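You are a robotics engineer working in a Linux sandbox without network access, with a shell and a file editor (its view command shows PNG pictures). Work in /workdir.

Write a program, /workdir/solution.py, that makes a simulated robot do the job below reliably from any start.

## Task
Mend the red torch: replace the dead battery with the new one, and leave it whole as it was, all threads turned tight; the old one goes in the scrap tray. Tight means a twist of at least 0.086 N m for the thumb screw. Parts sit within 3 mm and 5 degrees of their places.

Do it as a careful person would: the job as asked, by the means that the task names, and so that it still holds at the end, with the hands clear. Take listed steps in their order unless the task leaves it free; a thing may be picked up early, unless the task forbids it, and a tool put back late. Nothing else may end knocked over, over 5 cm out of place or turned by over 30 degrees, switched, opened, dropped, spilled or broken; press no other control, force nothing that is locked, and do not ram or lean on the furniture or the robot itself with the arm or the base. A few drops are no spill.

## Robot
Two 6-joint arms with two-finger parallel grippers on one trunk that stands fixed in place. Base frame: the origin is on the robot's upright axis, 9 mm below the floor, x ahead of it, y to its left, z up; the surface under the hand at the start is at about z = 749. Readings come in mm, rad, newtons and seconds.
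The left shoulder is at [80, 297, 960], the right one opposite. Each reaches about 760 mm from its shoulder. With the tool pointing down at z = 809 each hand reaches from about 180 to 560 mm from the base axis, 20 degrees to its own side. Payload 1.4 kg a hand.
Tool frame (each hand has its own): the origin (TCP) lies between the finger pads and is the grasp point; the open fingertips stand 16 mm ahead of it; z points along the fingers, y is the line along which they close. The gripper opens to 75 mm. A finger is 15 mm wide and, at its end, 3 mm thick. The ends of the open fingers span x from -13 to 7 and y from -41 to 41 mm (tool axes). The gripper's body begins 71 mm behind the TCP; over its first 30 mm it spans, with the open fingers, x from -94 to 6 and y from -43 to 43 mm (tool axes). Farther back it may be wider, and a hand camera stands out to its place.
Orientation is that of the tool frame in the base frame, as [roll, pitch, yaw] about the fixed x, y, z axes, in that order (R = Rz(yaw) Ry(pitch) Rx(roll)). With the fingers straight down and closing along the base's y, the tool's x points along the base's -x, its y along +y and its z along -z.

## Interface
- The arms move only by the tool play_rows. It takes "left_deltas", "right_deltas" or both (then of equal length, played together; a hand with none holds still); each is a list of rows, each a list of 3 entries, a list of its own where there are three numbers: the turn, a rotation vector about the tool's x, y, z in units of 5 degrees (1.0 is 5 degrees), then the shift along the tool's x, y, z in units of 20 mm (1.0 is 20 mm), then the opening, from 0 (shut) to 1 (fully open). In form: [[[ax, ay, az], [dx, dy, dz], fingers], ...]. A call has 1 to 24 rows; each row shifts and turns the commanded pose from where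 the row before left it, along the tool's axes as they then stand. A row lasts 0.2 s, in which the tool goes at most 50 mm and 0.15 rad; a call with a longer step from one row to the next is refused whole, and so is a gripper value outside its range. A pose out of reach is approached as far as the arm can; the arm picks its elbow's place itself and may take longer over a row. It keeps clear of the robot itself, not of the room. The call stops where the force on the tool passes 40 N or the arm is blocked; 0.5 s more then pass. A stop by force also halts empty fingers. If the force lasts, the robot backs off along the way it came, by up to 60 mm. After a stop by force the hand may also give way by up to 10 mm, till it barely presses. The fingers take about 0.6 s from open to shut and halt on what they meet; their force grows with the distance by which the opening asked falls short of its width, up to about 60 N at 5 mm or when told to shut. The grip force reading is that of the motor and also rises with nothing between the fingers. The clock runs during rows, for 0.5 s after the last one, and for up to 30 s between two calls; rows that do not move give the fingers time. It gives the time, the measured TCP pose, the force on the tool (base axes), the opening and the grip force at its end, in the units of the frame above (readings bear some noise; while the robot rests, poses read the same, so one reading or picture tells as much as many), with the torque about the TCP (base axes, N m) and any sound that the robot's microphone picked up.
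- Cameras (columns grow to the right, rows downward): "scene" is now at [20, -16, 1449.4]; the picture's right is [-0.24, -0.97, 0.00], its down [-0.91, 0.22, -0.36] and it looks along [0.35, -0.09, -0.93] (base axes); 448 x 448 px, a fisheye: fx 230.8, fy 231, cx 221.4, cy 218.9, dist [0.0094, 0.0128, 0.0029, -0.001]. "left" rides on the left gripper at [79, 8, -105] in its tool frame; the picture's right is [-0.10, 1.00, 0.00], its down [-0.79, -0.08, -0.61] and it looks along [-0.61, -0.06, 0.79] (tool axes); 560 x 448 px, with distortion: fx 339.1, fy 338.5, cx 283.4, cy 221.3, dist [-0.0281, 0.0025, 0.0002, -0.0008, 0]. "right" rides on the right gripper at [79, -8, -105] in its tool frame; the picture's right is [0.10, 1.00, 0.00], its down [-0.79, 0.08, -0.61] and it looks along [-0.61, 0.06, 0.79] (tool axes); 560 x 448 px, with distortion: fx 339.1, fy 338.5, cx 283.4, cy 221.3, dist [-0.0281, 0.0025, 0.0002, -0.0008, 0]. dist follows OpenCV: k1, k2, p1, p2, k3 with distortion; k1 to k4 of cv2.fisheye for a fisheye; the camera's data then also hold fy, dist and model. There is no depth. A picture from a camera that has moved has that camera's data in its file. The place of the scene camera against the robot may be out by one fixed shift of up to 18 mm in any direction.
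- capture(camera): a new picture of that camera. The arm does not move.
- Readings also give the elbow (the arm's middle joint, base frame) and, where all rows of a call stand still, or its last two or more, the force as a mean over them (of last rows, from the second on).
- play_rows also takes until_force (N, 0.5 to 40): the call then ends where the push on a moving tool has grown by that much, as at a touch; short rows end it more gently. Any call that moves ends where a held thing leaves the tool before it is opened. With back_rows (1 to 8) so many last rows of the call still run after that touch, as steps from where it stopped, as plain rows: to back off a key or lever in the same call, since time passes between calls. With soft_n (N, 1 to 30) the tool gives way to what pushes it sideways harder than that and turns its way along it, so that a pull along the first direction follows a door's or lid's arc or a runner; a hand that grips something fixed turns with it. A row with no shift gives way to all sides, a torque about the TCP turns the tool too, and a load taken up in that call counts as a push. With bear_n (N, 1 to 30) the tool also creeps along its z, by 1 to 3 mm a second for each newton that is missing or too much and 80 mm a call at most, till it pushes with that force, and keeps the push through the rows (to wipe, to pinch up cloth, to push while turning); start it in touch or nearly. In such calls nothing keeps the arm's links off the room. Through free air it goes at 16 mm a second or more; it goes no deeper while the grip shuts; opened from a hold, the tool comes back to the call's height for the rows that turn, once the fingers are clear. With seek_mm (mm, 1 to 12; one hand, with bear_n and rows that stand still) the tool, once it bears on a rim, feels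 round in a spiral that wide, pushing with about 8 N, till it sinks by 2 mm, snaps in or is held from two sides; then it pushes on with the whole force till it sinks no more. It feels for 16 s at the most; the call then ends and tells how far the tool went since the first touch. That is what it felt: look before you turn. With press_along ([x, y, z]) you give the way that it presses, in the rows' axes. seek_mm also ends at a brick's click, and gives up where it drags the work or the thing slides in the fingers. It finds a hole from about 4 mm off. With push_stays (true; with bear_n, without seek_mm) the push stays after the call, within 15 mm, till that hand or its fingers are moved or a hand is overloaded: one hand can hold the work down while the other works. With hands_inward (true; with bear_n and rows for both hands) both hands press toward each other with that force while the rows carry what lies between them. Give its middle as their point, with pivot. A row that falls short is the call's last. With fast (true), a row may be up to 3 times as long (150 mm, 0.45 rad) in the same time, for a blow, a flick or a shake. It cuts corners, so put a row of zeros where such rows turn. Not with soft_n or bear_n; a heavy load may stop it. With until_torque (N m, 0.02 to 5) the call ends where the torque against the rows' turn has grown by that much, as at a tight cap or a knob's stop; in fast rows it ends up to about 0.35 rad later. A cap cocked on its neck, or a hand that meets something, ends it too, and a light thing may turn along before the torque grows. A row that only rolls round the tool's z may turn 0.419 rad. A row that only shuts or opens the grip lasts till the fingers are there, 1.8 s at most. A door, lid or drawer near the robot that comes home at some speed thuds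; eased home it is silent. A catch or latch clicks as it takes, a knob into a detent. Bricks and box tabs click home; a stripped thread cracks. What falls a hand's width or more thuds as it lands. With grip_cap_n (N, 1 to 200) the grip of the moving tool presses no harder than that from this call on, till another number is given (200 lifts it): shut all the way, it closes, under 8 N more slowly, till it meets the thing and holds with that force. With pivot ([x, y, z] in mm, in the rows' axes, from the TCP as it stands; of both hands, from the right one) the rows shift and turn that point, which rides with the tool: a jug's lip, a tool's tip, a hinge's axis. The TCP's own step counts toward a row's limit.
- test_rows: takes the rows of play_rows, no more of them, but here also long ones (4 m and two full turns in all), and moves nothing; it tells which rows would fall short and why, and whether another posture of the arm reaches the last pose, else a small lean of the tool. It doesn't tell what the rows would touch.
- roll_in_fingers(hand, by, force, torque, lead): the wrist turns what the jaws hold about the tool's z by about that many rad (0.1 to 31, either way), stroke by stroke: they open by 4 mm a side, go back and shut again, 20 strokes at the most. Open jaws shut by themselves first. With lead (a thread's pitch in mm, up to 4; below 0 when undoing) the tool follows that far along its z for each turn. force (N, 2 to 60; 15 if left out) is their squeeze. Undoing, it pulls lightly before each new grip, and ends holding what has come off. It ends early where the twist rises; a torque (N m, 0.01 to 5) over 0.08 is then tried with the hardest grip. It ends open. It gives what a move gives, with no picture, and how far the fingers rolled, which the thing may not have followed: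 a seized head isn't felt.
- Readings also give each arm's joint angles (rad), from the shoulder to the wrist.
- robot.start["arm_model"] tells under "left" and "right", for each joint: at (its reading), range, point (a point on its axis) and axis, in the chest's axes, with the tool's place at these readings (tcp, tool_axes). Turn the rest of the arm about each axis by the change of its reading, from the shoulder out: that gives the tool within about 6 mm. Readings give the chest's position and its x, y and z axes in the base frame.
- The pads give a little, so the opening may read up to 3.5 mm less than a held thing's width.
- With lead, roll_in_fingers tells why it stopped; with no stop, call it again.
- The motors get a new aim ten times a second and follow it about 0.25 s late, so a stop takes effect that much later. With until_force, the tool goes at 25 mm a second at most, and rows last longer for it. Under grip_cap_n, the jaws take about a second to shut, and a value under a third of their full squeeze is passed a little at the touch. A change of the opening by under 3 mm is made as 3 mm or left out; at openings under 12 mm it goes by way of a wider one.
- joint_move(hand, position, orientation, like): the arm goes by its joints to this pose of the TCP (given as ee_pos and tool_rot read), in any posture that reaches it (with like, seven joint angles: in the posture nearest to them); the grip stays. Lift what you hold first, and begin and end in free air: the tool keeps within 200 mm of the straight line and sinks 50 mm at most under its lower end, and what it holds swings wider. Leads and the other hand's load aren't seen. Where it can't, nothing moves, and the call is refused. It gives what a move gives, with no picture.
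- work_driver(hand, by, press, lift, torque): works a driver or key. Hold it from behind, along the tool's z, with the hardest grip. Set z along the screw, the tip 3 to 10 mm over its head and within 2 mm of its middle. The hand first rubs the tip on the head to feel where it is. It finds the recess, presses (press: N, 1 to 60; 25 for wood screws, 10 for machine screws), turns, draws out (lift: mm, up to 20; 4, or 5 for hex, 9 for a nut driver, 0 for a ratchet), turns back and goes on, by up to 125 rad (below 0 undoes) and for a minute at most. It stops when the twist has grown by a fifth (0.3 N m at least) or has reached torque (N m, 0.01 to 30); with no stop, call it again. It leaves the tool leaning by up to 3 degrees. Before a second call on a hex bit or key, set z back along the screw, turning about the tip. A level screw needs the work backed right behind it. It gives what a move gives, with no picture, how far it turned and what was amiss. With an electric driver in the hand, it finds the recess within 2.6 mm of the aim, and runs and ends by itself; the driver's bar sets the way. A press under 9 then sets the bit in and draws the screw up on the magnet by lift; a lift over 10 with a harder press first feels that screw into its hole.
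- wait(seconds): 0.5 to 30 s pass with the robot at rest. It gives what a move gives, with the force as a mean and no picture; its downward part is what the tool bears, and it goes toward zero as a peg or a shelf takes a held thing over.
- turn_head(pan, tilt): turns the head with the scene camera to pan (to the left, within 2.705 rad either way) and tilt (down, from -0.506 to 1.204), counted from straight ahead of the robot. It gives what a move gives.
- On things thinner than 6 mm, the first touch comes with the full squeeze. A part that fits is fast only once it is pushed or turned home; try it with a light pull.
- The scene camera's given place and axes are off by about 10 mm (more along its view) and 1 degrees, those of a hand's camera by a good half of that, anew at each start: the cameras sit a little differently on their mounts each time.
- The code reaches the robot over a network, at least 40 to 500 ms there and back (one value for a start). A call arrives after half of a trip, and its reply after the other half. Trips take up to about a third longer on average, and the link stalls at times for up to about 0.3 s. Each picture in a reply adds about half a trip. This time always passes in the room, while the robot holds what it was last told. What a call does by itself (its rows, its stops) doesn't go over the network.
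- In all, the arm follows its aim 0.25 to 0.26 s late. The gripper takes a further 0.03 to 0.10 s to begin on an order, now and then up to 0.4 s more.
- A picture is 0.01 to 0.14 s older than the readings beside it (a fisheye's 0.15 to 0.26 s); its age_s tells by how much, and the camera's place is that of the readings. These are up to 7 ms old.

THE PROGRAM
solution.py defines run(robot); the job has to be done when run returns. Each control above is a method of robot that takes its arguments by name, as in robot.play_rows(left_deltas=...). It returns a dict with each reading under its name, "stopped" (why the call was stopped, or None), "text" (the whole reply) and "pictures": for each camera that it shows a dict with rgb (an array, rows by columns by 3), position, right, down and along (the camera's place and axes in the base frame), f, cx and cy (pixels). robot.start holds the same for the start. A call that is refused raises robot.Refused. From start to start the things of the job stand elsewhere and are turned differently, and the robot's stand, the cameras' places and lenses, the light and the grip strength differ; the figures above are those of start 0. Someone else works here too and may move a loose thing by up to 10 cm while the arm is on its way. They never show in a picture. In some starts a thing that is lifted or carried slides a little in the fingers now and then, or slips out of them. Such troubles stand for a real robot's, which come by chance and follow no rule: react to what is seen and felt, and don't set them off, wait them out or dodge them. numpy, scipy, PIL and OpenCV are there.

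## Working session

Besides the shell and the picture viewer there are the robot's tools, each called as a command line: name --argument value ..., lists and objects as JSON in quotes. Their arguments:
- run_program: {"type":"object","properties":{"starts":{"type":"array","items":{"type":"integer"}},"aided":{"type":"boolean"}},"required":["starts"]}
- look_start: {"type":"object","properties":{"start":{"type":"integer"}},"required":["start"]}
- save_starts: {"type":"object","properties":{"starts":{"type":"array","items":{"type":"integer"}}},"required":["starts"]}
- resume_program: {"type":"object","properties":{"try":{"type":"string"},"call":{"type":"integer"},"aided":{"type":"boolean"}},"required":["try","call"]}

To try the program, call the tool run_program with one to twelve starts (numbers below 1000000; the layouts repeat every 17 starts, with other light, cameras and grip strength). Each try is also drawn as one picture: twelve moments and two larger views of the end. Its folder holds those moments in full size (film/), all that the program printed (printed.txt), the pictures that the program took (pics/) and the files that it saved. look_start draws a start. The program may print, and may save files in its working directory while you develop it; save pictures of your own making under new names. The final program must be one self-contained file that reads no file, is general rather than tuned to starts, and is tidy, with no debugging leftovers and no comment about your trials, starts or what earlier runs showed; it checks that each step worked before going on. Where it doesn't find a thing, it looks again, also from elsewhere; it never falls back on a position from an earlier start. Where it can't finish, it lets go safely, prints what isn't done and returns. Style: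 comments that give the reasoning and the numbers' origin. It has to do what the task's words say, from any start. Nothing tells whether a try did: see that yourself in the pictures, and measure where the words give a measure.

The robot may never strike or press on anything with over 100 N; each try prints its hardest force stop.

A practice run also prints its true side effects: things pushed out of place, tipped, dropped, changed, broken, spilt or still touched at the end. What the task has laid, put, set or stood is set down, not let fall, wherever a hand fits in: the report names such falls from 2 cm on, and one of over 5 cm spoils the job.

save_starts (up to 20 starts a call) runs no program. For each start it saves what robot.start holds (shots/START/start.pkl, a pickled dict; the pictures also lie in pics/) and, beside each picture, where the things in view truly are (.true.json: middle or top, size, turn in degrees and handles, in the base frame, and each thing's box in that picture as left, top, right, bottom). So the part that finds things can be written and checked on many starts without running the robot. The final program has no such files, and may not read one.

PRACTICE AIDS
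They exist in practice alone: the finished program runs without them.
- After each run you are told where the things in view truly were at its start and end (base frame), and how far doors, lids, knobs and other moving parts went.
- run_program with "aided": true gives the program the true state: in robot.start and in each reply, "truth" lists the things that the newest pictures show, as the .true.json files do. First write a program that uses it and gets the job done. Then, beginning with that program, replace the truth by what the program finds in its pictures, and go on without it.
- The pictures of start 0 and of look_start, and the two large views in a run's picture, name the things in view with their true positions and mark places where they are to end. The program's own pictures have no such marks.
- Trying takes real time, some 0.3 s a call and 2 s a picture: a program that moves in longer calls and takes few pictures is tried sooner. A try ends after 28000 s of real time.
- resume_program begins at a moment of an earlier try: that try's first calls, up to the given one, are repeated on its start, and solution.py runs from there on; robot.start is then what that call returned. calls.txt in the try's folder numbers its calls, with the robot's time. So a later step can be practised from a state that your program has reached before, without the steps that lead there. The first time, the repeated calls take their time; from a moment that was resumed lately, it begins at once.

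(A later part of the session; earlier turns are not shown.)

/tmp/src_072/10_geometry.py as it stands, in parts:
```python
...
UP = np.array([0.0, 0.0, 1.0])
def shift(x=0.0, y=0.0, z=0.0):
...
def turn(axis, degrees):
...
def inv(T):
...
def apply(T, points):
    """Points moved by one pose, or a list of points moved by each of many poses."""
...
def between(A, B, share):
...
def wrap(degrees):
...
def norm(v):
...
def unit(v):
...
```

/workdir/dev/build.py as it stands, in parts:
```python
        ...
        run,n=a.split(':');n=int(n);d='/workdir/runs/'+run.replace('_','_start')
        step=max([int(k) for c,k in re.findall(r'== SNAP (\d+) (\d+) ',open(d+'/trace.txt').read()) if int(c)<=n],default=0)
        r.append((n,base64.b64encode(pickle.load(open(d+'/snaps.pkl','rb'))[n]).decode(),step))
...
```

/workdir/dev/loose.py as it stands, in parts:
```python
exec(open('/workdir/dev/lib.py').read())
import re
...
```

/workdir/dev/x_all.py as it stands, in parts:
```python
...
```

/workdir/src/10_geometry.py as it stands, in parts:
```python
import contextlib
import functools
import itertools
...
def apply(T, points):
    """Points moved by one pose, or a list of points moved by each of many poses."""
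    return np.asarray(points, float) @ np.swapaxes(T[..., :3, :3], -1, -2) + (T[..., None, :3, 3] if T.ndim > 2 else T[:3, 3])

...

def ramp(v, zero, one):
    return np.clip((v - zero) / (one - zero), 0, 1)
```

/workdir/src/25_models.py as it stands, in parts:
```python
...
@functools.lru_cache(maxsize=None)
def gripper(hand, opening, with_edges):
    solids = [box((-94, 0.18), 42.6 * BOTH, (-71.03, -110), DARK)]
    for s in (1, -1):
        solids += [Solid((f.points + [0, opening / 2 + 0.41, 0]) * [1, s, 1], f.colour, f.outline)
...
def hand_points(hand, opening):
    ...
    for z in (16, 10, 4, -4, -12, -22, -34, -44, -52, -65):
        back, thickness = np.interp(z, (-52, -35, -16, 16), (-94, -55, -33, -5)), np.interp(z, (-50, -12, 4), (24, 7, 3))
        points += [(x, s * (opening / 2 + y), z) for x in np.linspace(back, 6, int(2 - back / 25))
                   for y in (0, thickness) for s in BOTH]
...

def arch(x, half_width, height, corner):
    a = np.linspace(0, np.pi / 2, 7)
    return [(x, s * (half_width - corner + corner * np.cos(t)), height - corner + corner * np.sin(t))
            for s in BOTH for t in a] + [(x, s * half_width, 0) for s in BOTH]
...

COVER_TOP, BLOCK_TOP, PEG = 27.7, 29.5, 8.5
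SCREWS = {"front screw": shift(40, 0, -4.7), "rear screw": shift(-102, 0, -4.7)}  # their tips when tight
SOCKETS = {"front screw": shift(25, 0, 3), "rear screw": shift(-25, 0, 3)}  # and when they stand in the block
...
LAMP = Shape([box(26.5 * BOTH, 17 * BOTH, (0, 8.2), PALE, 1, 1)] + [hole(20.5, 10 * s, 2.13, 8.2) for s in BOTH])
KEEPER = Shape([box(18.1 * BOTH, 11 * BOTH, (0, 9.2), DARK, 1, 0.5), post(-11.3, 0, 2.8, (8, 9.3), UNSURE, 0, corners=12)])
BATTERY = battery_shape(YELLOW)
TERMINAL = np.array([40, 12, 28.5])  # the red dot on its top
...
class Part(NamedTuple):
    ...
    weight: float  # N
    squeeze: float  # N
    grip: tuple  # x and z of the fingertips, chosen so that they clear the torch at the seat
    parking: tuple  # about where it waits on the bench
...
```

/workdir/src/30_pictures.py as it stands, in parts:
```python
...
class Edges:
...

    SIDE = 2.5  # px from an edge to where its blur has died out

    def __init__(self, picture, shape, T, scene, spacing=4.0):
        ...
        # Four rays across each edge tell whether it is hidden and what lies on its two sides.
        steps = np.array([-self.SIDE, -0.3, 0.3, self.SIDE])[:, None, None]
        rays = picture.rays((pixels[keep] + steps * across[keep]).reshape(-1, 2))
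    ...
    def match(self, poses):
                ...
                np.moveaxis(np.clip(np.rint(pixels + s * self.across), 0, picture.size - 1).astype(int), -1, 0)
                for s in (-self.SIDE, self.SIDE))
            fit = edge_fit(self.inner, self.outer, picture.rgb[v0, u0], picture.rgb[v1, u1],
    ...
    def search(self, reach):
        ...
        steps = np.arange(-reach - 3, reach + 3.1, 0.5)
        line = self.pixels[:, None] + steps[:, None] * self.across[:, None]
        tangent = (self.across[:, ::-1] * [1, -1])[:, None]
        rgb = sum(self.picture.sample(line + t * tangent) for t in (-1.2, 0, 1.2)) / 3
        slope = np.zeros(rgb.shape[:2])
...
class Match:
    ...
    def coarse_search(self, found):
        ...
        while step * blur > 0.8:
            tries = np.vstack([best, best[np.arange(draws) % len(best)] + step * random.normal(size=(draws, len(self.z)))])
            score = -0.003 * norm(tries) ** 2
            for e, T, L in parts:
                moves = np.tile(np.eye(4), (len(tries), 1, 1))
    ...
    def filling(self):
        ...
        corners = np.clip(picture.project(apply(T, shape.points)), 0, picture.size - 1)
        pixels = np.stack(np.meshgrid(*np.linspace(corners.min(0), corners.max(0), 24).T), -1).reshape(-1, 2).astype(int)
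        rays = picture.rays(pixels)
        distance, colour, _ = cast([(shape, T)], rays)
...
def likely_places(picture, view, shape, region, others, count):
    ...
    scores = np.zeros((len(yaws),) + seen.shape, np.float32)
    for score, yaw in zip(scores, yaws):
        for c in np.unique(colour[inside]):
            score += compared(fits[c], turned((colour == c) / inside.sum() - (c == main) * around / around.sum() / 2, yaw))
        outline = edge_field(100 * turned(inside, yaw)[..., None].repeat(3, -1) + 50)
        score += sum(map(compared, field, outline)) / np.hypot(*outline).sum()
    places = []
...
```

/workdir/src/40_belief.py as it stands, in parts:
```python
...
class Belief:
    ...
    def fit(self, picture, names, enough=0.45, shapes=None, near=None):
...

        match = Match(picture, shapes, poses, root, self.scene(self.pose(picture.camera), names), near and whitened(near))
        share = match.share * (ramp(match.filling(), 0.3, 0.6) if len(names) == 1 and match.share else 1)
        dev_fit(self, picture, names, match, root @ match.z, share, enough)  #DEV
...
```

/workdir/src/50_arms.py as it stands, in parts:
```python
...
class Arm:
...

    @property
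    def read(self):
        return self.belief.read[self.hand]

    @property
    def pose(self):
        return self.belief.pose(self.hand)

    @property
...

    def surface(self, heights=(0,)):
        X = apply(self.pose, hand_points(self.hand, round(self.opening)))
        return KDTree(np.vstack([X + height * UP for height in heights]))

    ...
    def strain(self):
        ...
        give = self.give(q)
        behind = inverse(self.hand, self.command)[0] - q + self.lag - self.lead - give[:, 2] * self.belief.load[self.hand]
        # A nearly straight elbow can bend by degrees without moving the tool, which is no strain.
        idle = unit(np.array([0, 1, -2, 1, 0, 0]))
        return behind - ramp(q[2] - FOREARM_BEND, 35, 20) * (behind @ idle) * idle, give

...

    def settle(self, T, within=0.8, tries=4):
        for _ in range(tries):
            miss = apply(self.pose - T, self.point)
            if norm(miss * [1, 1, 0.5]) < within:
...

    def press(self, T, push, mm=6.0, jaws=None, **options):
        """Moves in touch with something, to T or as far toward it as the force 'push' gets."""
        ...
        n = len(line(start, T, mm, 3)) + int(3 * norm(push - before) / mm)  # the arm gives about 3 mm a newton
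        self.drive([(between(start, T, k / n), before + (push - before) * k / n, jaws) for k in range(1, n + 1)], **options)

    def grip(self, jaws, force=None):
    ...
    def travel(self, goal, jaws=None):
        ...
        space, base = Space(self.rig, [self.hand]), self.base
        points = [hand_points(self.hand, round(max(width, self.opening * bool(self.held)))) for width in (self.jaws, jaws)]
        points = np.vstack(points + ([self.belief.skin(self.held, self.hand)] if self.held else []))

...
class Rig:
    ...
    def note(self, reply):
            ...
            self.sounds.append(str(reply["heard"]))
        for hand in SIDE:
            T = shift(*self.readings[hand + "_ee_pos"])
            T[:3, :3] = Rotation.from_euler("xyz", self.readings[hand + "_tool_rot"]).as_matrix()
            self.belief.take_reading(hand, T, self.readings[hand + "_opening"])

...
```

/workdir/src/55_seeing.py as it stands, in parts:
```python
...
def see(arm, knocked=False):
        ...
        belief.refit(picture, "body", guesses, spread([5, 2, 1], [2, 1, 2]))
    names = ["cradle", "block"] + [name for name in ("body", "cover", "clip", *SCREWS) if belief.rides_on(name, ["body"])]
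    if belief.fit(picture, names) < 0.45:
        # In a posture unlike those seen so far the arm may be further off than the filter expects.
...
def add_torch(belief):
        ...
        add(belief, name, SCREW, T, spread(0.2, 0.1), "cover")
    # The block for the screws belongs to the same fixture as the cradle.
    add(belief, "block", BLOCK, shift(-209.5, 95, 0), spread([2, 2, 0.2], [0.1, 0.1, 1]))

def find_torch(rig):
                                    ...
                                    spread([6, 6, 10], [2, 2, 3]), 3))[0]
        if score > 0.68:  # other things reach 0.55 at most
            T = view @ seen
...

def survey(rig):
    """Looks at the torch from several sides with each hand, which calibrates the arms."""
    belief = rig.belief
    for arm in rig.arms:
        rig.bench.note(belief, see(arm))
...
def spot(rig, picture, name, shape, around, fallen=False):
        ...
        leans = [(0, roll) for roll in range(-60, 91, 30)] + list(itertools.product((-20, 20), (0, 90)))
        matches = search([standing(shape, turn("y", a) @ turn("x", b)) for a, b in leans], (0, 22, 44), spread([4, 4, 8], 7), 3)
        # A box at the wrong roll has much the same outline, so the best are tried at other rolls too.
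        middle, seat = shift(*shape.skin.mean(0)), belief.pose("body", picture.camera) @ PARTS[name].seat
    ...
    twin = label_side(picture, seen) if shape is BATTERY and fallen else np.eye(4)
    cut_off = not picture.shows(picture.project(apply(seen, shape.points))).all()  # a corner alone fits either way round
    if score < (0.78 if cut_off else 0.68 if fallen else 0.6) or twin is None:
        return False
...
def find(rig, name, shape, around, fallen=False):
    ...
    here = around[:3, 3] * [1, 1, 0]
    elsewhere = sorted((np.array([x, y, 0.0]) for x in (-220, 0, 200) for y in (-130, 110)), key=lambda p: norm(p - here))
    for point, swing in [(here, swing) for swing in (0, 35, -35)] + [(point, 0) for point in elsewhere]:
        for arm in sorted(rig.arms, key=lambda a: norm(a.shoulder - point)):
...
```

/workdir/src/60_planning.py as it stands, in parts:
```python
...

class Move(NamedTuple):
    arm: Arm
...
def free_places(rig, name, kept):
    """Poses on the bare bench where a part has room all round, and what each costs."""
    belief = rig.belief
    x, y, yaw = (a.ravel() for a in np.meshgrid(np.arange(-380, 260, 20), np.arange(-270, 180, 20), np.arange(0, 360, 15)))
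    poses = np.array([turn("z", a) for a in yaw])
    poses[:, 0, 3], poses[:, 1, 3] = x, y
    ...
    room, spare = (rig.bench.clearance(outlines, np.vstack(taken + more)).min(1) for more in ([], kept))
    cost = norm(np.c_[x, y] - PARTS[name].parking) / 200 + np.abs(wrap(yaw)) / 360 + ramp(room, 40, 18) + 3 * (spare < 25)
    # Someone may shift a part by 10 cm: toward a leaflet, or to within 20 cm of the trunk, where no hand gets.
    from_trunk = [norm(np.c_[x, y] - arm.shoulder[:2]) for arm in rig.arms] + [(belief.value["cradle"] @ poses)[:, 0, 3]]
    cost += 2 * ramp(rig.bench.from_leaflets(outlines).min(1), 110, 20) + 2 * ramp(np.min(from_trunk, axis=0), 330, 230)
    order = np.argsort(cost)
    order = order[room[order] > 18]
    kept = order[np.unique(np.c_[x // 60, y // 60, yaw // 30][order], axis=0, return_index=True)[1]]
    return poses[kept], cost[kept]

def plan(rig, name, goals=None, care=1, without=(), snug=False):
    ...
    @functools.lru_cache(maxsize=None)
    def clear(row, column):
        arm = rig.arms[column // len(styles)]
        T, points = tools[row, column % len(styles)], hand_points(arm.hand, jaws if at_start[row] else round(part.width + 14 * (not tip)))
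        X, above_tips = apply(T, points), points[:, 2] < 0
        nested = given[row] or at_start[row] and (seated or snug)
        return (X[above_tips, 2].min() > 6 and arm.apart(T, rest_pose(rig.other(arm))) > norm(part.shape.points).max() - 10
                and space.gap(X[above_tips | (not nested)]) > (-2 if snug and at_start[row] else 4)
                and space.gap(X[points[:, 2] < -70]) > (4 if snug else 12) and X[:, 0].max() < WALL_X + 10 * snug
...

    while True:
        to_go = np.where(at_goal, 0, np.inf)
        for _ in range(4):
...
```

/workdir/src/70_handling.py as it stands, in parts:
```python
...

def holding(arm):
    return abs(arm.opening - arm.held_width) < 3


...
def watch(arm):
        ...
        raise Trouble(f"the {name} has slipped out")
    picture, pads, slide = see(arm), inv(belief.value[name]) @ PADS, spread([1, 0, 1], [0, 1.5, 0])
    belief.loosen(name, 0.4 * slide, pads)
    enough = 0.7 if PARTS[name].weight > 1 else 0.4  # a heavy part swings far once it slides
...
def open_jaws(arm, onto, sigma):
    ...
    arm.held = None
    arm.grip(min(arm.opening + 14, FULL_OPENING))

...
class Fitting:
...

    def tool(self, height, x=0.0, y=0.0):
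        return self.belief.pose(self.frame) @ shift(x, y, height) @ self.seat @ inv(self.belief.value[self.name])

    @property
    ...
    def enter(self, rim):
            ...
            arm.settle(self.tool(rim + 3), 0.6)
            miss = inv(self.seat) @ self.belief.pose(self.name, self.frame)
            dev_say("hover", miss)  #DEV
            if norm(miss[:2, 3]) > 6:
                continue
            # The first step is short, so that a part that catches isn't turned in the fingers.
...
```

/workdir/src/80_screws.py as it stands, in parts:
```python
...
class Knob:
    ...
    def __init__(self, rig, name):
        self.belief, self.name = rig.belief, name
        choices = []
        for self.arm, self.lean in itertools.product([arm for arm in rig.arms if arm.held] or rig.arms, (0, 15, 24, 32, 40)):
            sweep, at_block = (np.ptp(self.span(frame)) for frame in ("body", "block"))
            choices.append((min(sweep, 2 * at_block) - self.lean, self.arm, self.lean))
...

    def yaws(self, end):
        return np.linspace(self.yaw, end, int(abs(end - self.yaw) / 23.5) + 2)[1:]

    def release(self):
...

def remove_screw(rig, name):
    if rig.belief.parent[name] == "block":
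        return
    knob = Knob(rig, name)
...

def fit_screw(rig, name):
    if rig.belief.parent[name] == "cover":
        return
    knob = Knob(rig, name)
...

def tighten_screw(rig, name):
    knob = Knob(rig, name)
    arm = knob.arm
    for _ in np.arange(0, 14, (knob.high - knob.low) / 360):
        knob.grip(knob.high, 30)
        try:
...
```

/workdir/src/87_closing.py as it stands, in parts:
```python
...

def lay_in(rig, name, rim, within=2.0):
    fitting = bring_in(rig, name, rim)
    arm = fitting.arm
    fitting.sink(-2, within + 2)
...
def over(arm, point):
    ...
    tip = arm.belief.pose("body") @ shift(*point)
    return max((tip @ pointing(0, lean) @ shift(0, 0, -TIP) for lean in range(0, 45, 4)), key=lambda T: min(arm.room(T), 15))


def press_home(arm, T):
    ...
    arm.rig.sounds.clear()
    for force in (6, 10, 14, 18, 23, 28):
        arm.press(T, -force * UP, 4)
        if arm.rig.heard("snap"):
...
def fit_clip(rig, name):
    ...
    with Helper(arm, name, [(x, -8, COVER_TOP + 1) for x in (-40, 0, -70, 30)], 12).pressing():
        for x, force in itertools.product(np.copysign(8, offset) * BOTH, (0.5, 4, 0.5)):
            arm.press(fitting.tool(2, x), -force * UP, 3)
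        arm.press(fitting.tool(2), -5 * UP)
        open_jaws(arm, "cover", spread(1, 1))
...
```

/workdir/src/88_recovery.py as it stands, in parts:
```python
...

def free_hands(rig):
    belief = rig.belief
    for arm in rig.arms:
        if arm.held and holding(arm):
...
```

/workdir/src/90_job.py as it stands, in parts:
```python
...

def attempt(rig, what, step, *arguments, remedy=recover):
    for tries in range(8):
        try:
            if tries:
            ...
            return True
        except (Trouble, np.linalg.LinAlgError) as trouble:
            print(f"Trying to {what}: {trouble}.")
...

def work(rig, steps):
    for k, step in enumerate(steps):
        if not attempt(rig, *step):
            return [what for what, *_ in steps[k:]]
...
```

View /tmp/v.jpg

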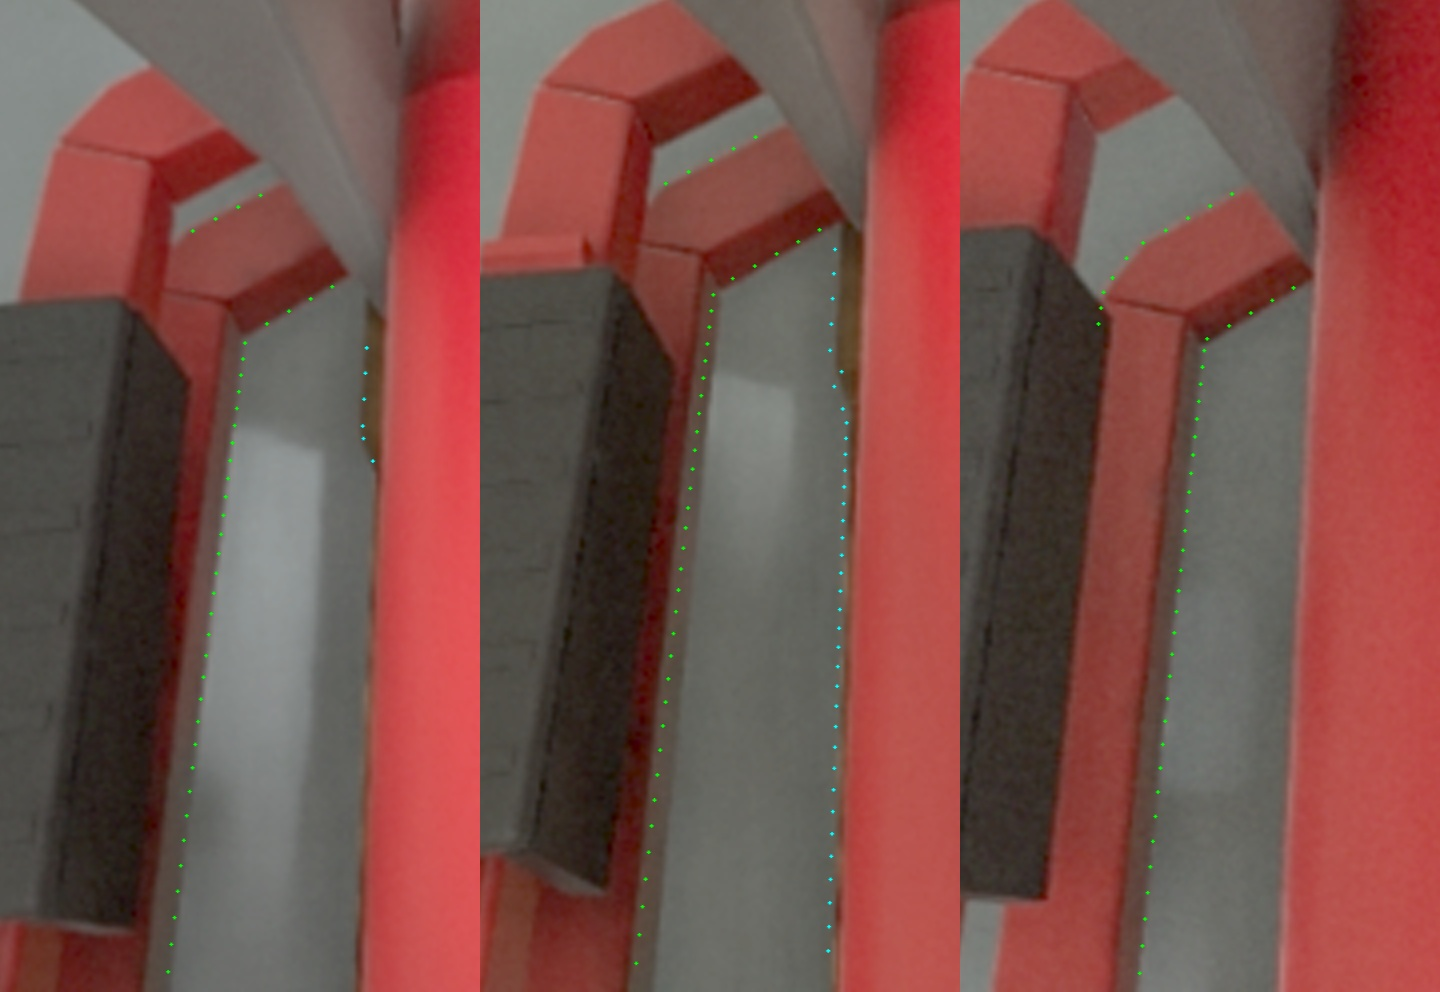

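```bash
cd /workdir; cat > /tmp/v.py <<'E'
exec(open('/workdir/dev/lib.py').read())
import re
for d in sorted(glob.glob('/workdir/runs/07[02]*')+glob.glob('/workdir/runs/068*')):
    n=int(re.search(r'SNAP (\d+) 1 ',open(d+'/trace.txt').read())[1]);run=os.path.basename(d).replace('start','')
    b=loadsnap(run,n).belief;print(run,ff(b.sigma('block','cradle')[:2],2),ff(b.pose('block')[:2,3]),end=' | ')
E
python3 /tmp/v.py; echo
cat > dev/lint.py <<'E'
import ast,sys,re,builtins
src=open('/workdir/solution.py').read();t=ast.parse(src)
for i,l in enumerate(src.splitlines(),1):
    if len(l)>120: print('long',i,len(l),l.strip()[:50])
    if l!=l.rstrip(): print('trail',i)
loads={n.id for n in ast.walk(t) if isinstance(n,ast.Name) and isinstance(n.ctx,ast.Load)}
attrs={n.attr for n in ast.walk(t) if isinstance(n,ast.Attribute) and isinstance(n.ctx,ast.Load)}
top=set()
for n in t.body:
    if isinstance(n,(ast.FunctionDef,ast.ClassDef)): top.add(n.name)
    elif isinstance(n,(ast.Import,ast.ImportFrom)): top|={(a.asname or a.name) for a in n.names}
    elif isinstance(n,ast.Assign): top|={m.id for x in n.targets for m in ast.walk(x) if isinstance(m,ast.Name)}
print('unused top',top-loads)
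stores={n.id for n in ast.walk(t) if isinstance(n,ast.Name) and not isinstance(n.ctx,ast.Load)}|{n.arg for n in ast.walk(t) if isinstance(n,ast.arg)}|{n.name for n in ast.walk(t) if isinstance(n,(ast.FunctionDef,ast.ExceptHandler))}
print('undefined',loads-top-stores-set(dir(builtins)))
print('unused attr',{n.attr for n in ast.walk(t) if isinstance(n,ast.Attribute) and isinstance(n.ctx,ast.Store)}-attrs)
for c in [n for n in t.body if isinstance(n,ast.ClassDef)]:
    for f in c.body:
        if isinstance(f,ast.FunctionDef) and f.name not in attrs and not f.name.startswith('__'): print('unused method',c.name,f.name)
for f in [n for n in ast.walk(t) if isinstance(n,ast.FunctionDef)]:
    L={n.id for n in ast.walk(f) if isinstance(n,ast.Name) and isinstance(n.ctx,ast.Load)}
    S={n.id for n in ast.walk(f) if isinstance(n,ast.Name) and isinstance(n.ctx,ast.Store)}|{a.arg for a in f.args.args}
    if S-L-{'_','self'}: print('unused in',f.name,S-L-{'_','self'})
print(len(src.splitlines()),'lines')
E
python3 dev/build.py final; python3 dev/lint.py; cat dev/ed.py
```

```text
068_104 0.24 0.37 -209.3 95.0 | 068_106 0.27 0.36 -209.2 95.0 | 068_107 0.25 0.36 -209.4 95.2 | 068_109 0.26 0.35 -209.3 95.1 | 068_111 0.29 0.36 -209.7 95.4 | 068_118 0.26 0.35 -209.4 94.9 | 068_170 0.26 0.35 -209.2 95.0 | 068_180 0.27 0.37 -209.2 94.8 | 068_220 0.33 0.38 -209.3 94.8 | 070_0 0.30 0.40 -209.4 95.1 | 070_1 0.30 0.40 -209.4 94.8 | 070_109 0.26 0.35 -209.3 95.1 | 070_176 0.25 0.33 -209.3 94.8 | 070_184 0.26 0.36 -209.6 95.1 | 070_220 0.35 0.37 -209.3 94.7 | 070_5 0.26 0.35 -209.3 95.0 | 070_8 0.25 0.33 -209.4 95.0 | 070_9 0.27 0.35 -209.3 95.1 | 072_1 0.30 0.40 -209.4 94.8 | 072_109 0.26 0.35 -209.3 95.2 | 072_172 0.25 0.37 -209.4 95.2 | 072_177 0.26 0.35 -209.4 95.2 | 072_183 0.25 0.37 -209.4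 95.2 | 072_184 0.27 0.36 -209.6 95.0 | 072_220 0.36 0.38 -209.4 94.7 | 072_8 0.25 0.33 -209.4 95.1 | 
long 56 126 return np.asarray(points, float) @ np.swapaxes(T[.
long 327 121 back, thickness = np.interp(z, (-52, -35, -16, 16)
long 393 123 KEEPER = Shape([box(18.1 * BOTH, 11 * BOTH, (0, 9.
long 650 123 tries = np.vstack([best, best[np.arange(draws) % l
long 675 121 pixels = np.stack(np.meshgrid(*np.linspace(corners
long 723 123 score += compared(fits[c], turned((colour == c) / 
long 878 122 match = Match(picture, shapes, poses, root, self.s
long 1044 122 behind = inverse(self.hand, self.command)[0] - q +
long 1130 124 self.drive([(between(start, T, k / n), before + (p
long 1164 123 points = [hand_points(self.hand, round(max(width, 
long 1308 122 names = ["cradle", "block"] + [name for name in ("
long 1448 128 matches = search([standing(shape, turn("y", a) @ t
long 1457 121 cut_off = not picture.shows(picture.project(apply(
long 1470 122 elsewhere = sorted((np.array([x, y, 0.0]) for x in
long 1528 123 x, y, yaw = (a.ravel() for a in np.meshgrid(np.ara
long 1536 122 cost = norm(np.c_[x, y] - PARTS[name].parking) / 2
long 1538 121 from_trunk = [norm(np.c_[x, y] - arm.shoulder[:2])
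long 1587 138 T, points = tools[row, column % len(styles)], hand
long 1590 123 return (X[above_tips, 2].min() > 6 and arm.apart(T
long 1834 125 for self.arm, self.lean in itertools.product([arm 
long 2164 125 return max((tip @ pointing(0, lean) @ shift(0, 0, 
unused top {'run'}
undefined set()
unused attr set()
unused in likely_places {'score'}
2411 lines
def sub(f,a,b):
    import glob
    f=glob.glob(f'/workdir/src/{f}*')[0] if f[0].isdigit() else f
    s=open(f).read();assert s.count(a)==1,(f,a,s.count(a));open(f,'w').write(s.replace(a,b))
def func(f,name,new):
    """replace a def (top level or method) by new text"""
    import glob,ast
    f=glob.glob(f'/workdir/src/{f}*')[0];s=open(f).read();L=s.split('\n')
    n=[n for n in ast.walk(ast.parse(s)) if isinstance(n,(ast.FunctionDef,ast.ClassDef)) and n.name==name];assert len(n)==1,(name,len(n));n=n[0]
    a=min([n.lineno]+[d.lineno for d in n.decorator_list])
    L[a-1:n.end_lineno]=new.strip('\n').split('\n') if new else []
    import re
    open(f,'w').write(re.sub(r'\n{4,}','\n\n\n','\n'.join(L)))
```

```bash
cd /workdir; cat > /tmp/e.py <<'E'
from dev.ed import *
sub('10','import contextlib\n','''"""Mends the red torch: takes it apart, swaps its battery and puts it together again.

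The torch lies loose in a cradle. From the top down it consists of two thumb screws, the cover
(clipped to the body at the handle), the side lamp on two pegs, a keeper snapped onto a third peg,
and the battery. The parts come off in that order and go back in the opposite one.

The parts fit with about a millimetre of play, while the arms' readings are off by several
millimetres and degrees. So models of the things are fitted to the hand cameras' pictures, and one
filter keeps both the things' poses and the arms' errors. The arms' joints are soft and there is no
force sensor, so forces are set and measured by how far those springs are wound up.

Each step checks its result by sight, sound or the jaws' opening. If it has failed, the hands are
emptied, what has fallen or been moved is searched for, and the step is begun again.
"""

import contextlib
''')
sub('10','''    return np.asarray(points, float) @ np.swapaxes(T[..., :3, :3], -1, -2) + (T[..., None, :3, 3] if T.ndim > 2 else T[:3, 3])''',
'''    origin = T[..., None, :3, 3] if T.ndim > 2 else T[:3, 3]
    return np.asarray(points, float) @ np.swapaxes(T[..., :3, :3], -1, -2) + origin''')
sub('10','''def ramp(v, zero, one):
''','''def ramp(v, zero, one):
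    """A soft threshold, which goes from 0 to 1 between the two values given."""
''')
sub('25','''        back, thickness = np.interp(z, (-52, -35, -16, 16), (-94, -55, -33, -5)), np.interp(z, (-50, -12, 4), (24, 7, 3))
''','''        back = np.interp(z, (-52, -35, -16, 16), (-94, -55, -33, -5))
        thickness = np.interp(z, (-50, -12, 4), (24, 7, 3))
''')
sub('25','''DARK, 1, 0.5), post(-11.3, 0, 2.8, (8, 9.3), UNSURE, 0, corners=12)])''','''DARK, 1, 0.5),
                post(-11.3, 0, 2.8, (8, 9.3), UNSURE, 0, corners=12)])  # the hole for its peg''')
sub('25','''def gripper(hand, opening, with_edges):
''','''def gripper(hand, opening, with_edges):
    """The gripper as a shape to fit, or without edges as a mask that is half a millimetre larger."""
''')
sub('25','''def arch(x, half_width, height, corner):
''','''def arch(x, half_width, height, corner):
    """A cross section of half the case."""
''')
sub('25','''COVER_TOP, BLOCK_TOP, PEG = 27.7, 29.5, 8.5
''','''COVER_TOP, BLOCK_TOP = 27.7, 29.5
PEG = 8.5  # the height of the pegs that carry the lamp and the keeper
''')
sub('25','''    squeeze: float  # N
''','''    squeeze: float  # N, enough to draw it from a tight seat
''')
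sub('30','''            tries = np.vstack([best, best[np.arange(draws) % len(best)] + step * random.normal(size=(draws, len(self.z)))])
            score = -0.003 * norm(tries) ** 2
''','''            noise = step * random.normal(size=(draws, len(self.z)))
            tries = np.vstack([best, best[np.arange(draws) % len(best)] + noise])
            score = -0.003 * norm(tries) ** 2  # the prior only settles ties
''')
sub('30','''        pixels = np.stack(np.meshgrid(*np.linspace(corners.min(0), corners.max(0), 24).T), -1).reshape(-1, 2).astype(int)
''','''        columns, rows = np.meshgrid(*np.linspace(corners.min(0), corners.max(0), 24).T)
        pixels = np.c_[columns.ravel(), rows.ravel()].astype(int)
''')
sub('30','''    for score, yaw in zip(scores, yaws):
        for c in np.unique(colour[inside]):
            score += compared(fits[c], turned((colour == c) / inside.sum() - (c == main) * around / around.sum() / 2, yaw))
        outline = edge_field(100 * turned(inside, yaw)[..., None].repeat(3, -1) + 50)
        score += sum(''','''    for k, yaw in enumerate(yaws):
        for c in np.unique(colour[inside]):
            # Each colour has to lie where the shape has it, and the main one has to end round it.
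            kernel = (colour == c) / inside.sum() - (c == main) * around / around.sum() / 2
            scores[k] += compared(fits[c], turned(kernel, yaw))
        outline = edge_field(100 * turned(inside, yaw)[..., None].repeat(3, -1) + 50)
        scores[k] += sum(''')
sub('30','''        line = self.pixels[:, None] + steps[:, None] * self.across[:, None]
''','''        probes = self.pixels[:, None] + steps[:, None] * self.across[:, None]
''')
sub('30','self.picture.sample(line + t * tangent)','self.picture.sample(probes + t * tangent)')
sub('30','''    SIDE = 2.5  # px''','''    BLUR = 2.5  # px''')
sub('30','[-self.SIDE, -0.3, 0.3, self.SIDE]','[-self.BLUR, -0.3, 0.3, self.BLUR]')
sub('30','(-self.SIDE, self.SIDE)','(-self.BLUR, self.BLUR)')
sub('40','''        match = Match(picture, shapes, poses, root, self.scene(self.pose(picture.camera), names), near and whitened(near))
''','''        others = self.scene(self.pose(picture.camera), names)
        match = Match(picture, shapes, poses, root, others, near and whitened(near))
''')
sub('40','''        for hand in SIDE:
            self.put(hand + " offsets"''','''        for hand in SIDE:
            # The tool is stated to lie 2 to 6 degrees and some mm off its reading; the light wrist
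            # joints get most of that. The sag is in degrees per N m.
            self.put(hand + " offsets"''')
sub('50','''        behind = inverse(self.hand, self.command)[0] - q + self.lag - self.lead - give[:, 2] * self.belief.load[self.hand]
''','''        idle_lag = self.lag - self.lead - give[:, 2] * self.belief.load[self.hand]
        behind = inverse(self.hand, self.command)[0] - q + idle_lag
''')
sub('50','''        idle = unit(np.array([0, 1, -2, 1, 0, 0]))
        return behind - ramp(q[2] - FOREARM_BEND, 35, 20) * (behind @ idle) * idle, give''','''        bending = unit(np.array([0, 1, -2, 1, 0, 0]))
        return behind - ramp(q[2] - FOREARM_BEND, 35, 20) * (behind @ bending) * bending, give''')
sub('50','''        self.drive([(between(start, T, k / n), before + (push - before) * k / n, jaws) for k in range(1, n + 1)], **options)
''','''        shares = np.arange(1, n + 1) / n
        self.drive([(between(start, T, s), before + (push - before) * s, None) for s in shares], **options)
''')
sub('50','def press(self, T, push, mm=6.0, jaws=None, **options):','def press(self, T, push, mm=6.0, **options):')
sub('50','''        points = [hand_points(self.hand, round(max(width, self.opening * bool(self.held)))) for width in (self.jaws, jaws)]
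''','''        least = self.opening if self.held else 0
        points = [hand_points(self.hand, round(max(width, least))) for width in (self.jaws, jaws)]
''')
sub('50','''    def settle(self, T, within=0.8, tries=4):
''','''    def settle(self, T, within=0.8, tries=4):
        """Moves to T again and again, since friction stops the arm short. Height matters least."""
''')
sub('50','''    def surface(self, heights=(0,)):
''','''    def surface(self, heights=(0,)):
        """Points on the hand as it stands, raised by each of the heights, for distance queries."""
''')
sub('55','''    names = ["cradle", "block"] + [name for name in ("body", "cover", "clip", *SCREWS) if belief.rides_on(name, ["body"])]
''','''    names = ["cradle", "block", "body"]
    names += [name for name in ("cover", "clip", *SCREWS) if belief.rides_on(name, ["body"])]
''')
sub('55','''        matches = search([standing(shape, turn("y", a) @ turn("x", b)) for a, b in leans], (0, 22, 44), spread([4, 4, 8], 7), 3)
''','''        postures = [standing(shape, turn("y", pitch) @ turn("x", roll)) for pitch, roll in leans]
        matches = search(postures, (0, 22, 44), spread([4, 4, 8], 7), 3)  # the bench, the bay's floor, the rim
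''')
sub('55','''    cut_off = not picture.shows(picture.project(apply(seen, shape.points))).all()  # a corner alone fits either way round
''','''    # The more poses are tried, the better a wrong one fits, and a corner alone fits either way round.
    cut_off = not picture.shows(picture.project(apply(seen, shape.points))).all()
''')
sub('55','''    elsewhere = sorted((np.array([x, y, 0.0]) for x in (-220, 0, 200) for y in (-130, 110)), key=lambda p: norm(p - here))
''','''    elsewhere = [np.array([x, y, 0.0]) for x in (-220, 0, 200) for y in (-130, 110)]
    elsewhere.sort(key=lambda point: norm(point - here))
''')
sub('55','''    # The block for the screws belongs to the same fixture as the cradle.
''','''    # The block for the screws belongs to the same fixture as the cradle. The pictures have to bear this out.
''')
sub('55','''        if score > 0.68:  # other things reach 0.55 at most''','''        if score > 0.68:  # by chance, up to half of a model's edges find some edge in a picture''')
sub('90','''    survey(rig)
''','''    survey(rig)
    if belief.sigma("block", "cradle")[:2].max() > 1:  # no picture has shown its edges
        find(rig, "block", BLOCK, belief.pose("block"))
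''')
sub('60','''    x, y, yaw = (a.ravel() for a in np.meshgrid(np.arange(-380, 260, 20), np.arange(-270, 180, 20), np.arange(0, 360, 15)))
''','''    x, y, yaw = (a.ravel() for a in np.meshgrid(range(-380, 260, 20), range(-270, 180, 20), range(0, 360, 15)))
''')
sub('60','''    cost = norm(np.c_[x, y] - PARTS[name].parking) / 200 + np.abs(wrap(yaw)) / 360 + ramp(room, 40, 18) + 3 * (spare < 25)
''','''    cost = norm(np.c_[x, y] - PARTS[name].parking) / 200 + np.abs(wrap(yaw)) / 360
    cost += ramp(room, 40, 18) + 3 * (spare < 25)
''')
sub('60','''    # Someone may shift a part by 10 cm: toward a leaflet, or to within 20 cm of the trunk, where no hand gets.
    from_trunk = [norm(np.c_[x, y] - arm.shoulder[:2]) for arm in rig.arms] + [(belief.value["cradle"] @ poses)[:, 0, 3]]
''','''    # No hand gets close to a leaflet or within 20 cm of the trunk, so a place well away from both is better.
    from_trunk = [norm(np.c_[x, y] - arm.shoulder[:2]) for arm in rig.arms]
    from_trunk.append((belief.value["cradle"] @ poses)[:, 0, 3])
''')
sub('60','''    kept = order[np.unique(np.c_[x // 60, y // 60, yaw // 30][order], axis=0, return_index=True)[1]]
    return poses[kept], cost[kept]''','''    best = order[np.unique(np.c_[x // 60, y // 60, yaw // 30][order], axis=0, return_index=True)[1]]
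    return poses[best], cost[best]''')
sub('60','''    """Poses on the bare bench where a part has room all round, and what each costs."""''','''    """Poses on the bare bench where a part has room all round, the best in each 6 cm square and
    30 degrees, and what each costs. 'kept' are outlines that had better stay free."""''')
sub('60','''        T, points = tools[row, column % len(styles)], hand_points(arm.hand, jaws if at_start[row] else round(part.width + 14 * (not tip)))
''','''        T = tools[row, column % len(styles)]
        points = hand_points(arm.hand, jaws if at_start[row] else round(part.width + (0 if tip else RELEASE)))
''')
sub('60','''        return (X[above_tips, 2].min() > 6 and arm.apart(T, rest_pose(rig.other(arm))) > norm(part.shape.points).max() - 10
''','''        return (X[above_tips, 2].min() > 6
                and arm.apart(T, rest_pose(rig.other(arm))) > norm(part.shape.points).max() - 10
''')
sub('60','''    def clear(row, column):
''','''    def clear(row, column):
        """Whether the hand has room. The fingers need 4 mm, the gripper's body with its longer lever 12."""
''')
sub('60','''    while True:
        to_go''','''    # Room is slow to test, so it is tested only along the cheapest chain, till one passes.
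    while True:
        to_go''')
sub('60','''class Move(NamedTuple):''','''RELEASE = 14  # the jaws open by this much to let go: 7 mm a side clear the arm's sway on the way up


class Move(NamedTuple):''')
sub('70','arm.grip(min(arm.opening + 14, FULL_OPENING))','arm.grip(min(arm.opening + RELEASE, FULL_OPENING))')
sub('70','''    picture, pads, slide = see(arm), inv(belief.value[name]) @ PADS, spread([1, 0, 1], [0, 1.5, 0])
''','''    # Right over the body, the cover hides all of it but a glossy sliver, which would mislead a fit.
    hidden = name == "cover" and norm(belief.pose(name, "body")[:2, 3]) < 20
    picture = arm.look() if hidden else see(arm)
    pads, slide = inv(belief.value[name]) @ PADS, spread([1, 0, 1], [0, 1.5, 0])
''')
sub('70','''    @property
    def height(self):
        return (self.belief.pose(self.name, self.frame) - self.seat)[2, 3]
''','''    @property
    def offset(self):
        return (self.belief.pose(self.name, self.frame) - self.seat)[:3, 3]

    @property
    def height(self):
        return self.offset[2]
''')
sub('70','''            miss = inv(self.seat) @ self.belief.pose(self.name, self.frame)
            dev_say("hover", miss)  #DEV
            if norm(miss[:2, 3]) > 6:
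''','''            dev_say("hover", inv(self.seat) @ self.belief.pose(self.name, self.frame))  #DEV
            if norm(self.offset[:2]) > 6:  # farther than the rubbing reaches
''')
sub('70','''def holding(arm):
''','''def holding(arm):
    """Whether the opening suits the held part's width, within the 3 mm that the pads give."""
''')
sub('70','''    def tool(self, height, x=0.0, y=0.0):
''','''    def tool(self, height, x=0.0, y=0.0):
        """The tool's pose with the part that far from its seat."""
''')
sub('80','''        choices = []
        for self.arm, self.lean in itertools.product([arm for arm in rig.arms if arm.held] or rig.arms, (0, 15, 24, 32, 40)):
''','''        # The hand and the lean are chosen for long strokes at the torch and some room at the block.
        arms, choices = [arm for arm in rig.arms if arm.held] or rig.arms, []
        for self.arm, self.lean in itertools.product(arms, (0, 15, 24, 32, 40)):
''')
sub('80','''    def yaws(self, end):
''','''    def yaws(self, end):
        """The way to a yaw in steps just under a row's limit."""
''')
sub('80','''def remove_screw(rig, name):
''','''def remove_screw(rig, name):
    """Undoes a screw and stands it in the block. Only the first stroke, which breaks it loose, needs a hard grip."""
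''')
sub('80','''def fit_screw(rig, name):
''','''def fit_screw(rig, name):
    """Takes a screw from the block, lifting it by more than its 36 mm shank, and stands it in the cover."""
''')
sub('80','''def tighten_screw(rig, name):
''','''def tighten_screw(rig, name):
    """Turns a screw in till the twist rises, then tries it with a hard grip in short turns, each of
    which winds the wrist up to where the pads slip. The 0.14 N m that it has to withstand are the
    0.086 asked for, plus what friction in the wrist may add to the reading."""
''')
sub('87','''    return max((tip @ pointing(0, lean) @ shift(0, 0, -TIP) for lean in range(0, 45, 4)), key=lambda T: min(arm.room(T), 15))
''','''    poses = (tip @ pointing(0, lean) @ shift(0, 0, -TIP) for lean in range(0, 45, 4))
    return max(poses, key=lambda T: min(arm.room(T), 15))
''')
sub('87','''    for force in (6, 10, 14, 18, 23, 28):
''','''    for force in (6, 10, 14, 18, 23, 28):  # push fits are stated to take 5 to about 25 N
''')
sub('87','''        for x, force in itertools.product(np.copysign(8, offset) * BOTH, (0.5, 4, 0.5)):
            arm.press(fitting.tool(2, x), -force * UP, 3)
''','''        for sweep in range(5):
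            for force in (0.5, 4, 0.5):
                arm.press(fitting.tool(2, np.copysign(8, -offset) * (-1) ** sweep), -force * UP, 3)
            if sweep and abs(fitting.offset[0]) < 5:  # a rib has held it back
                break
''')
sub('87','''def lay_in(rig, name, rim, within=2.0):
''','''def lay_in(rig, name, rim, within=2.0):
    """Puts a part on its seat, where it can catch from the height 'rim' down. Returns the arm that did it."""
''')
sub('88','''def free_hands(rig):
''','''def free_hands(rig):
    """Sets down what the hands hold, notes what they have lost, and lifts them off the work."""
''')
sub('90','''def attempt(rig, what, step, *arguments, remedy=recover):
''','''def attempt(rig, what, step, *arguments, remedy=recover):
    """Tries a step up to eight times. A fit that breaks down on a poor picture counts as a failed try."""
''')
sub('90','except (Trouble, np.linalg.LinAlgError) as trouble:','except (Trouble, ValueError, cv2.error) as trouble:')
sub('90','''def work(rig, steps):
''','''def work(rig, steps):
    """Does the steps in their order. Returns those that are left undone."""
''')
E
PYTHONPATH=. python3 /tmp/e.py; grep -n "press(.*jaws" src/*.py; python3 dev/build.py final; python3 dev/lint.py; python3 -c "import numpy as np; print(np.linalg.LinAlgError.__mro__)"; grep -h "> proof" runs/072_*/trace.txt
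```

```text
unused top {'run'}
undefined set()
unused attr set()
2484 lines
(<class 'numpy.linalg.LinAlgError'>, <class 'ValueError'>, <class 'Exception'>, <class 'BaseException'>, <class 'object'>)
   > proof 20.0 15.0 20.0 25.0 26.0 29.0 0.1
   > proof 20.0 29.0 30.0 28.0 31.0 37.0 -0.75
   > proof 15.0 20.0 22.0 22.0 22.0 28.0 0.11
   > proof 16.0 20.0 27.0 28.0 33.0 32.0 0.0
   > proof 13.0 18.0 19.0 17.0 21.0 26.0 -0.06
   > proof 22.0 20.0 21.0 18.0 24.0 30.0 -0.86
   > proof 11.0 17.0 17.0 17.0 15.0 24.0 0.51
   > proof 20.0 23.0 29.0 31.0 33.0 30.0 0.02
   > proof 4.0 12.0 9.0 6.0 10.0 7.0 0.92
   > proof 17.0 21.0 27.0 26.0 32.0 35.0 -0.14
   > proof 18.0 19.0 22.0 24.0 27.0 32.0 -0.15
   > proof 16.0 17.0 17.0 14.0 25.0 27.0 0.11
   > proof 14.0 17.0 23.0 22.0 13.0 22.0 -0.45
   > proof 18.0 21.0 26.0 29.0 31.0 31.0 0.15
   > proof 21.0 24.0 25.0 23.0 31.0 28.0 -0.11
   > proof 17.0 25.0 23.0 16.0 24.0 27.0 -0.28
   > proof 3.0 4.0 6.0 6.0 4.0 2.0 2.56
   > proof 23.0 33.0 36.0 34.0 34.0 39.0 -0.18
```

```bash
cd /workdir; OMP_NUM_THREADS=1 python3 dev/dry.py 0 0 220 2>&1 | tail -8 | cut -c1-250; python3 dev/build.py dev/x_all.py
```

```text
Traceback (most recent call last):
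  File "/workdir/dev/dry.py", line 78, in <module>
    for r in p.imap(one,starts): r and builtins.print(r,flush=True)
             ~~~~~~^^^^^^^^^^^^
AttributeError: 'V' object has no attribute 'Refused'
```

```bash
cd /workdir; cat dev/dry.py | cut -c1-200 | head -60
```

```text
"""kinematic dry run of the whole job: python3 dev/dry.py [shift seed] [starts]"""
exec(open('/workdir/dev/lib.py').read())
SEED=int(sys.argv[1]);starts=[int(a) for a in sys.argv[2:]] or [0,170,1,2,3,4,5,6,176,7,8,9,179,213,10,180,11,12,13,14,184,15,16,220]
class G: pass
def dev_say(*a):
    if a[0]=='hold': G.hold.append(round(a[1]))
    if os.environ.get('V'): builtins.print(*a)
def dev_true(*a): pass
def check(arm):
    b=arm.belief;T=arm.pose;H=hand_points(arm.hand,round(arm.opening));X=apply(T,H);L=apply(T,b.skin(arm.held,arm.hand)) if arm.held else X[:0];A=np.vstack([X,L])
    for k,v in (('leaf',arm.rig.bench.from_leaflets(A).min()),('wall',370-A[:,0].max()),('room',arm.room(T)),('links',arm.apart(T,arm.rig.other(arm).pose,False)),('apart',norm((T-arm.rig.other(arm).po
        if G.step==1 and k in('room','wall'): continue
        if k=='apart':
            if v>0 or 'travel' not in [f.name for f in traceback.extract_stack()]: continue
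            o=arm.rig.other(arm);v=norm(X[:,None]-apply(o.pose,hand_points(o.hand,round(o.opening)))).min()
        if v<G.worst.get(k,(1e9,))[0]: G.worst[k]=(v,G.step,arm.hand[0]+'/'+[f.name for f in traceback.extract_stack() if f.name not in('check','drive','<lambda>','move','press','settle')][-1][:8])
    if os.environ.get('W')==str(G.step)+arm.hand[0] and 'travel' in [f.name for f in traceback.extract_stack()]:
        o=arm.rig.other(arm);builtins.print(ff(T[:3,3],0),'z',ff(T[:3,2],1),'wrist',ff(apply(T,WRIST),0),'other',ff(o.pose[:3,3],0),ff(apply(o.pose,WRIST),0),'d',round(norm(X[:,None]-apply(o.pose,hand
    if os.environ.get('B'):
        for n,sh in b.shape.items():
            if not b.rides_on(n,[arm.hand]) and (g:=sh.gap(apply(inv(b.pose(n)),X[H[:,2]<-10])))<3: builtins.print(G.step,arm.hand,n,round(g,1),ff(T[:3,3],0),ff(b.pose(n)[:3,3],0))
        if G.step>1 and arm.room(T)<-14: builtins.print(G.step,arm.hand,'room',ff(T[:3,3],0),'q',ff(arm.joints(T)[0],0),round(arm.joints(T)[1]),ff(apply(b.value['cradle']@T,HAND_BALLS[:,:3])[:,0]-HAND
def drive(self,points,**o):
    for T,push,jaws in points:
        q=self.aim(T,-self.belief.load[self.hand]*UP)
        if jaws is not None: self.jaws=jaws
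        for P in line(self.read,forward(self.hand,q)[0],25,8):
            self.belief.read[self.hand]=self.command=P
            if not self.held: self.belief.opening[self.hand]=self.jaws
            check(self)
    self.intent=points[-1][:2]
Arm.drive=drive
def grip(self,jaws,force=None): self.jaws=jaws;self.belief.opening[self.hand]=jaws or G.w
Arm.grip=grip;Arm.twist=0.2;Rig.heard=lambda *a:True
Arm.follow=lambda self,poses,jaws=None:self.drive([(T,0*UP,jaws) for T in poses])
_th=take_hold
def take_hold(move,name,squeeze=None): G.w=move.part.width;_th(move,name,squeeze)
fetch.__defaults__=(None,1,take_hold)
see=lambda *a:None;watch=see;sits=lambda arm,name,seat,*a:arm.belief.put(name,seat,SEATED,arm.belief.parent[name]) or True
clip_offset=lambda arm:go(arm, raised(over(arm, CLIP_TOP), 40), 50) or 0
def unmoved(arm,name):
    b=arm.belief
    if SEED and name==G.victim and G.step>=7 and b.parent[name]=='cradle' and sys._getframe(1).f_code.co_name in('reach_for','lower'):
        G.victim=None;P=b.pose(name)
        for _ in range(30):
            d=G.rng.uniform(60,100)*turn('z',G.rng.uniform(0,360))[:2,0];b.put(name,shift(*d)@P@turn('z',G.rng.uniform(-20,20)),LYING,'cradle');X=b.skin(name,'cradle')
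            if Space(arm.rig,[name,'left','right']).gap(X)>12 and X[:,1].min()>-235 and X[:,0].max()<325: G.moved=name+' to '+ff(b.pose(name)[:2,3],0);return False
        b.put(name,P,LYING,'cradle')
    return True
drawn_out=lambda arm:Fitting(arm,'body',PARTS[arm.held].seat).height
def look(self): self.belief.value[self.name]=self.seat(self.belief.parent[self.name]);self.screw=self.belief.pose(self.name)
Knob.look=look
_sd=set_down
def set_down(arm,goal,onto=None):
    if not onto: G.places.append(arm.held[0]+arm.hand[0].upper()+ff(to_vector(goal)[[0,1]]/10,0).replace(' ',','))
    _sd(arm,goal,onto)

def one(s):
    rig=fake(s);b=rig.belief;G.worst={};G.hold=[];G.places=[];G.step=1;G.rng=np.random.default_rng([s,SEED]);G.moved='';err=''
```

```bash
cd /workdir; sed -n 60,76p dev/dry.py | cut -c1-160; sed -i 's/^Arm.drive=drive/Arm.drive=drive;Arm.relax=lambda s:None/' dev/dry.py; OMP_NUM_THREADS=1 python3 dev/dry.py 0 0 220 2>&1 | tail -8 | cut -c1-250
```

```text
    rig=fake(s);b=rig.belief;G.worst={};G.hold=[];G.places=[];G.step=1;G.rng=np.random.default_rng([s,SEED]);G.moved='';err=''
    G.victim=os.environ.get('VICTIM') or G.rng.choice(['cover','lamp','keeper','new battery','dead battery'])
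    for h in SIDE: b.value[h+' sag']*=0;b.value[h+' trim']*=0
    try:
        lf,rig.bench.leaflets=rig.bench.leaflets,[]
        for arm in rig.arms[::-1]:
            for point,distance,swing in (((-60,-90,0),360,-40),((-90,-60,0),340,35),((-20,0,50),210,0)):
                T=arm.view(np.array(point),distance,swing=swing);rig.bench.leaflets=lf;go(arm,T)
        for G.step,(what,f,*a) in enumerate(STEPS[1:11 if SEED else None],2):
            if SEED and G.step<4: b.put(a[0],SOCKETS[a[0]],LYING,'block')
            else: f(rig,*a)
        withdraw(rig)
    except Trouble as e: err=f' !!! {G.step} {e}'
    lim=dict(links=35,leaf=10,wall=5,room=-12,apart=45,body=2)
    if SEED: lim=dict(links=25,leaf=8,wall=0,room=-20,apart=30,body=-2)
    if SEED and not err and all(v>=lim[k] for k,(v,_,_) in G.worst.items()): return
    return (f"{s} {G.moved} " if SEED else f"{s} {' '.join(G.places)} h{G.hold} ")+' '.join(f'{k}{v:.0f}@{st}{h}' for k,(v,st,h) in G.worst.items() if v<lim[k])
0 cL-32,11 lL-10,13 kL-2,-9 nR4,-17 h[15, 15] 
220 cL-2,-15 lL-28,3 kL-34,9 nR-20,-5 h[15, 15] apart44@7l/travel
```

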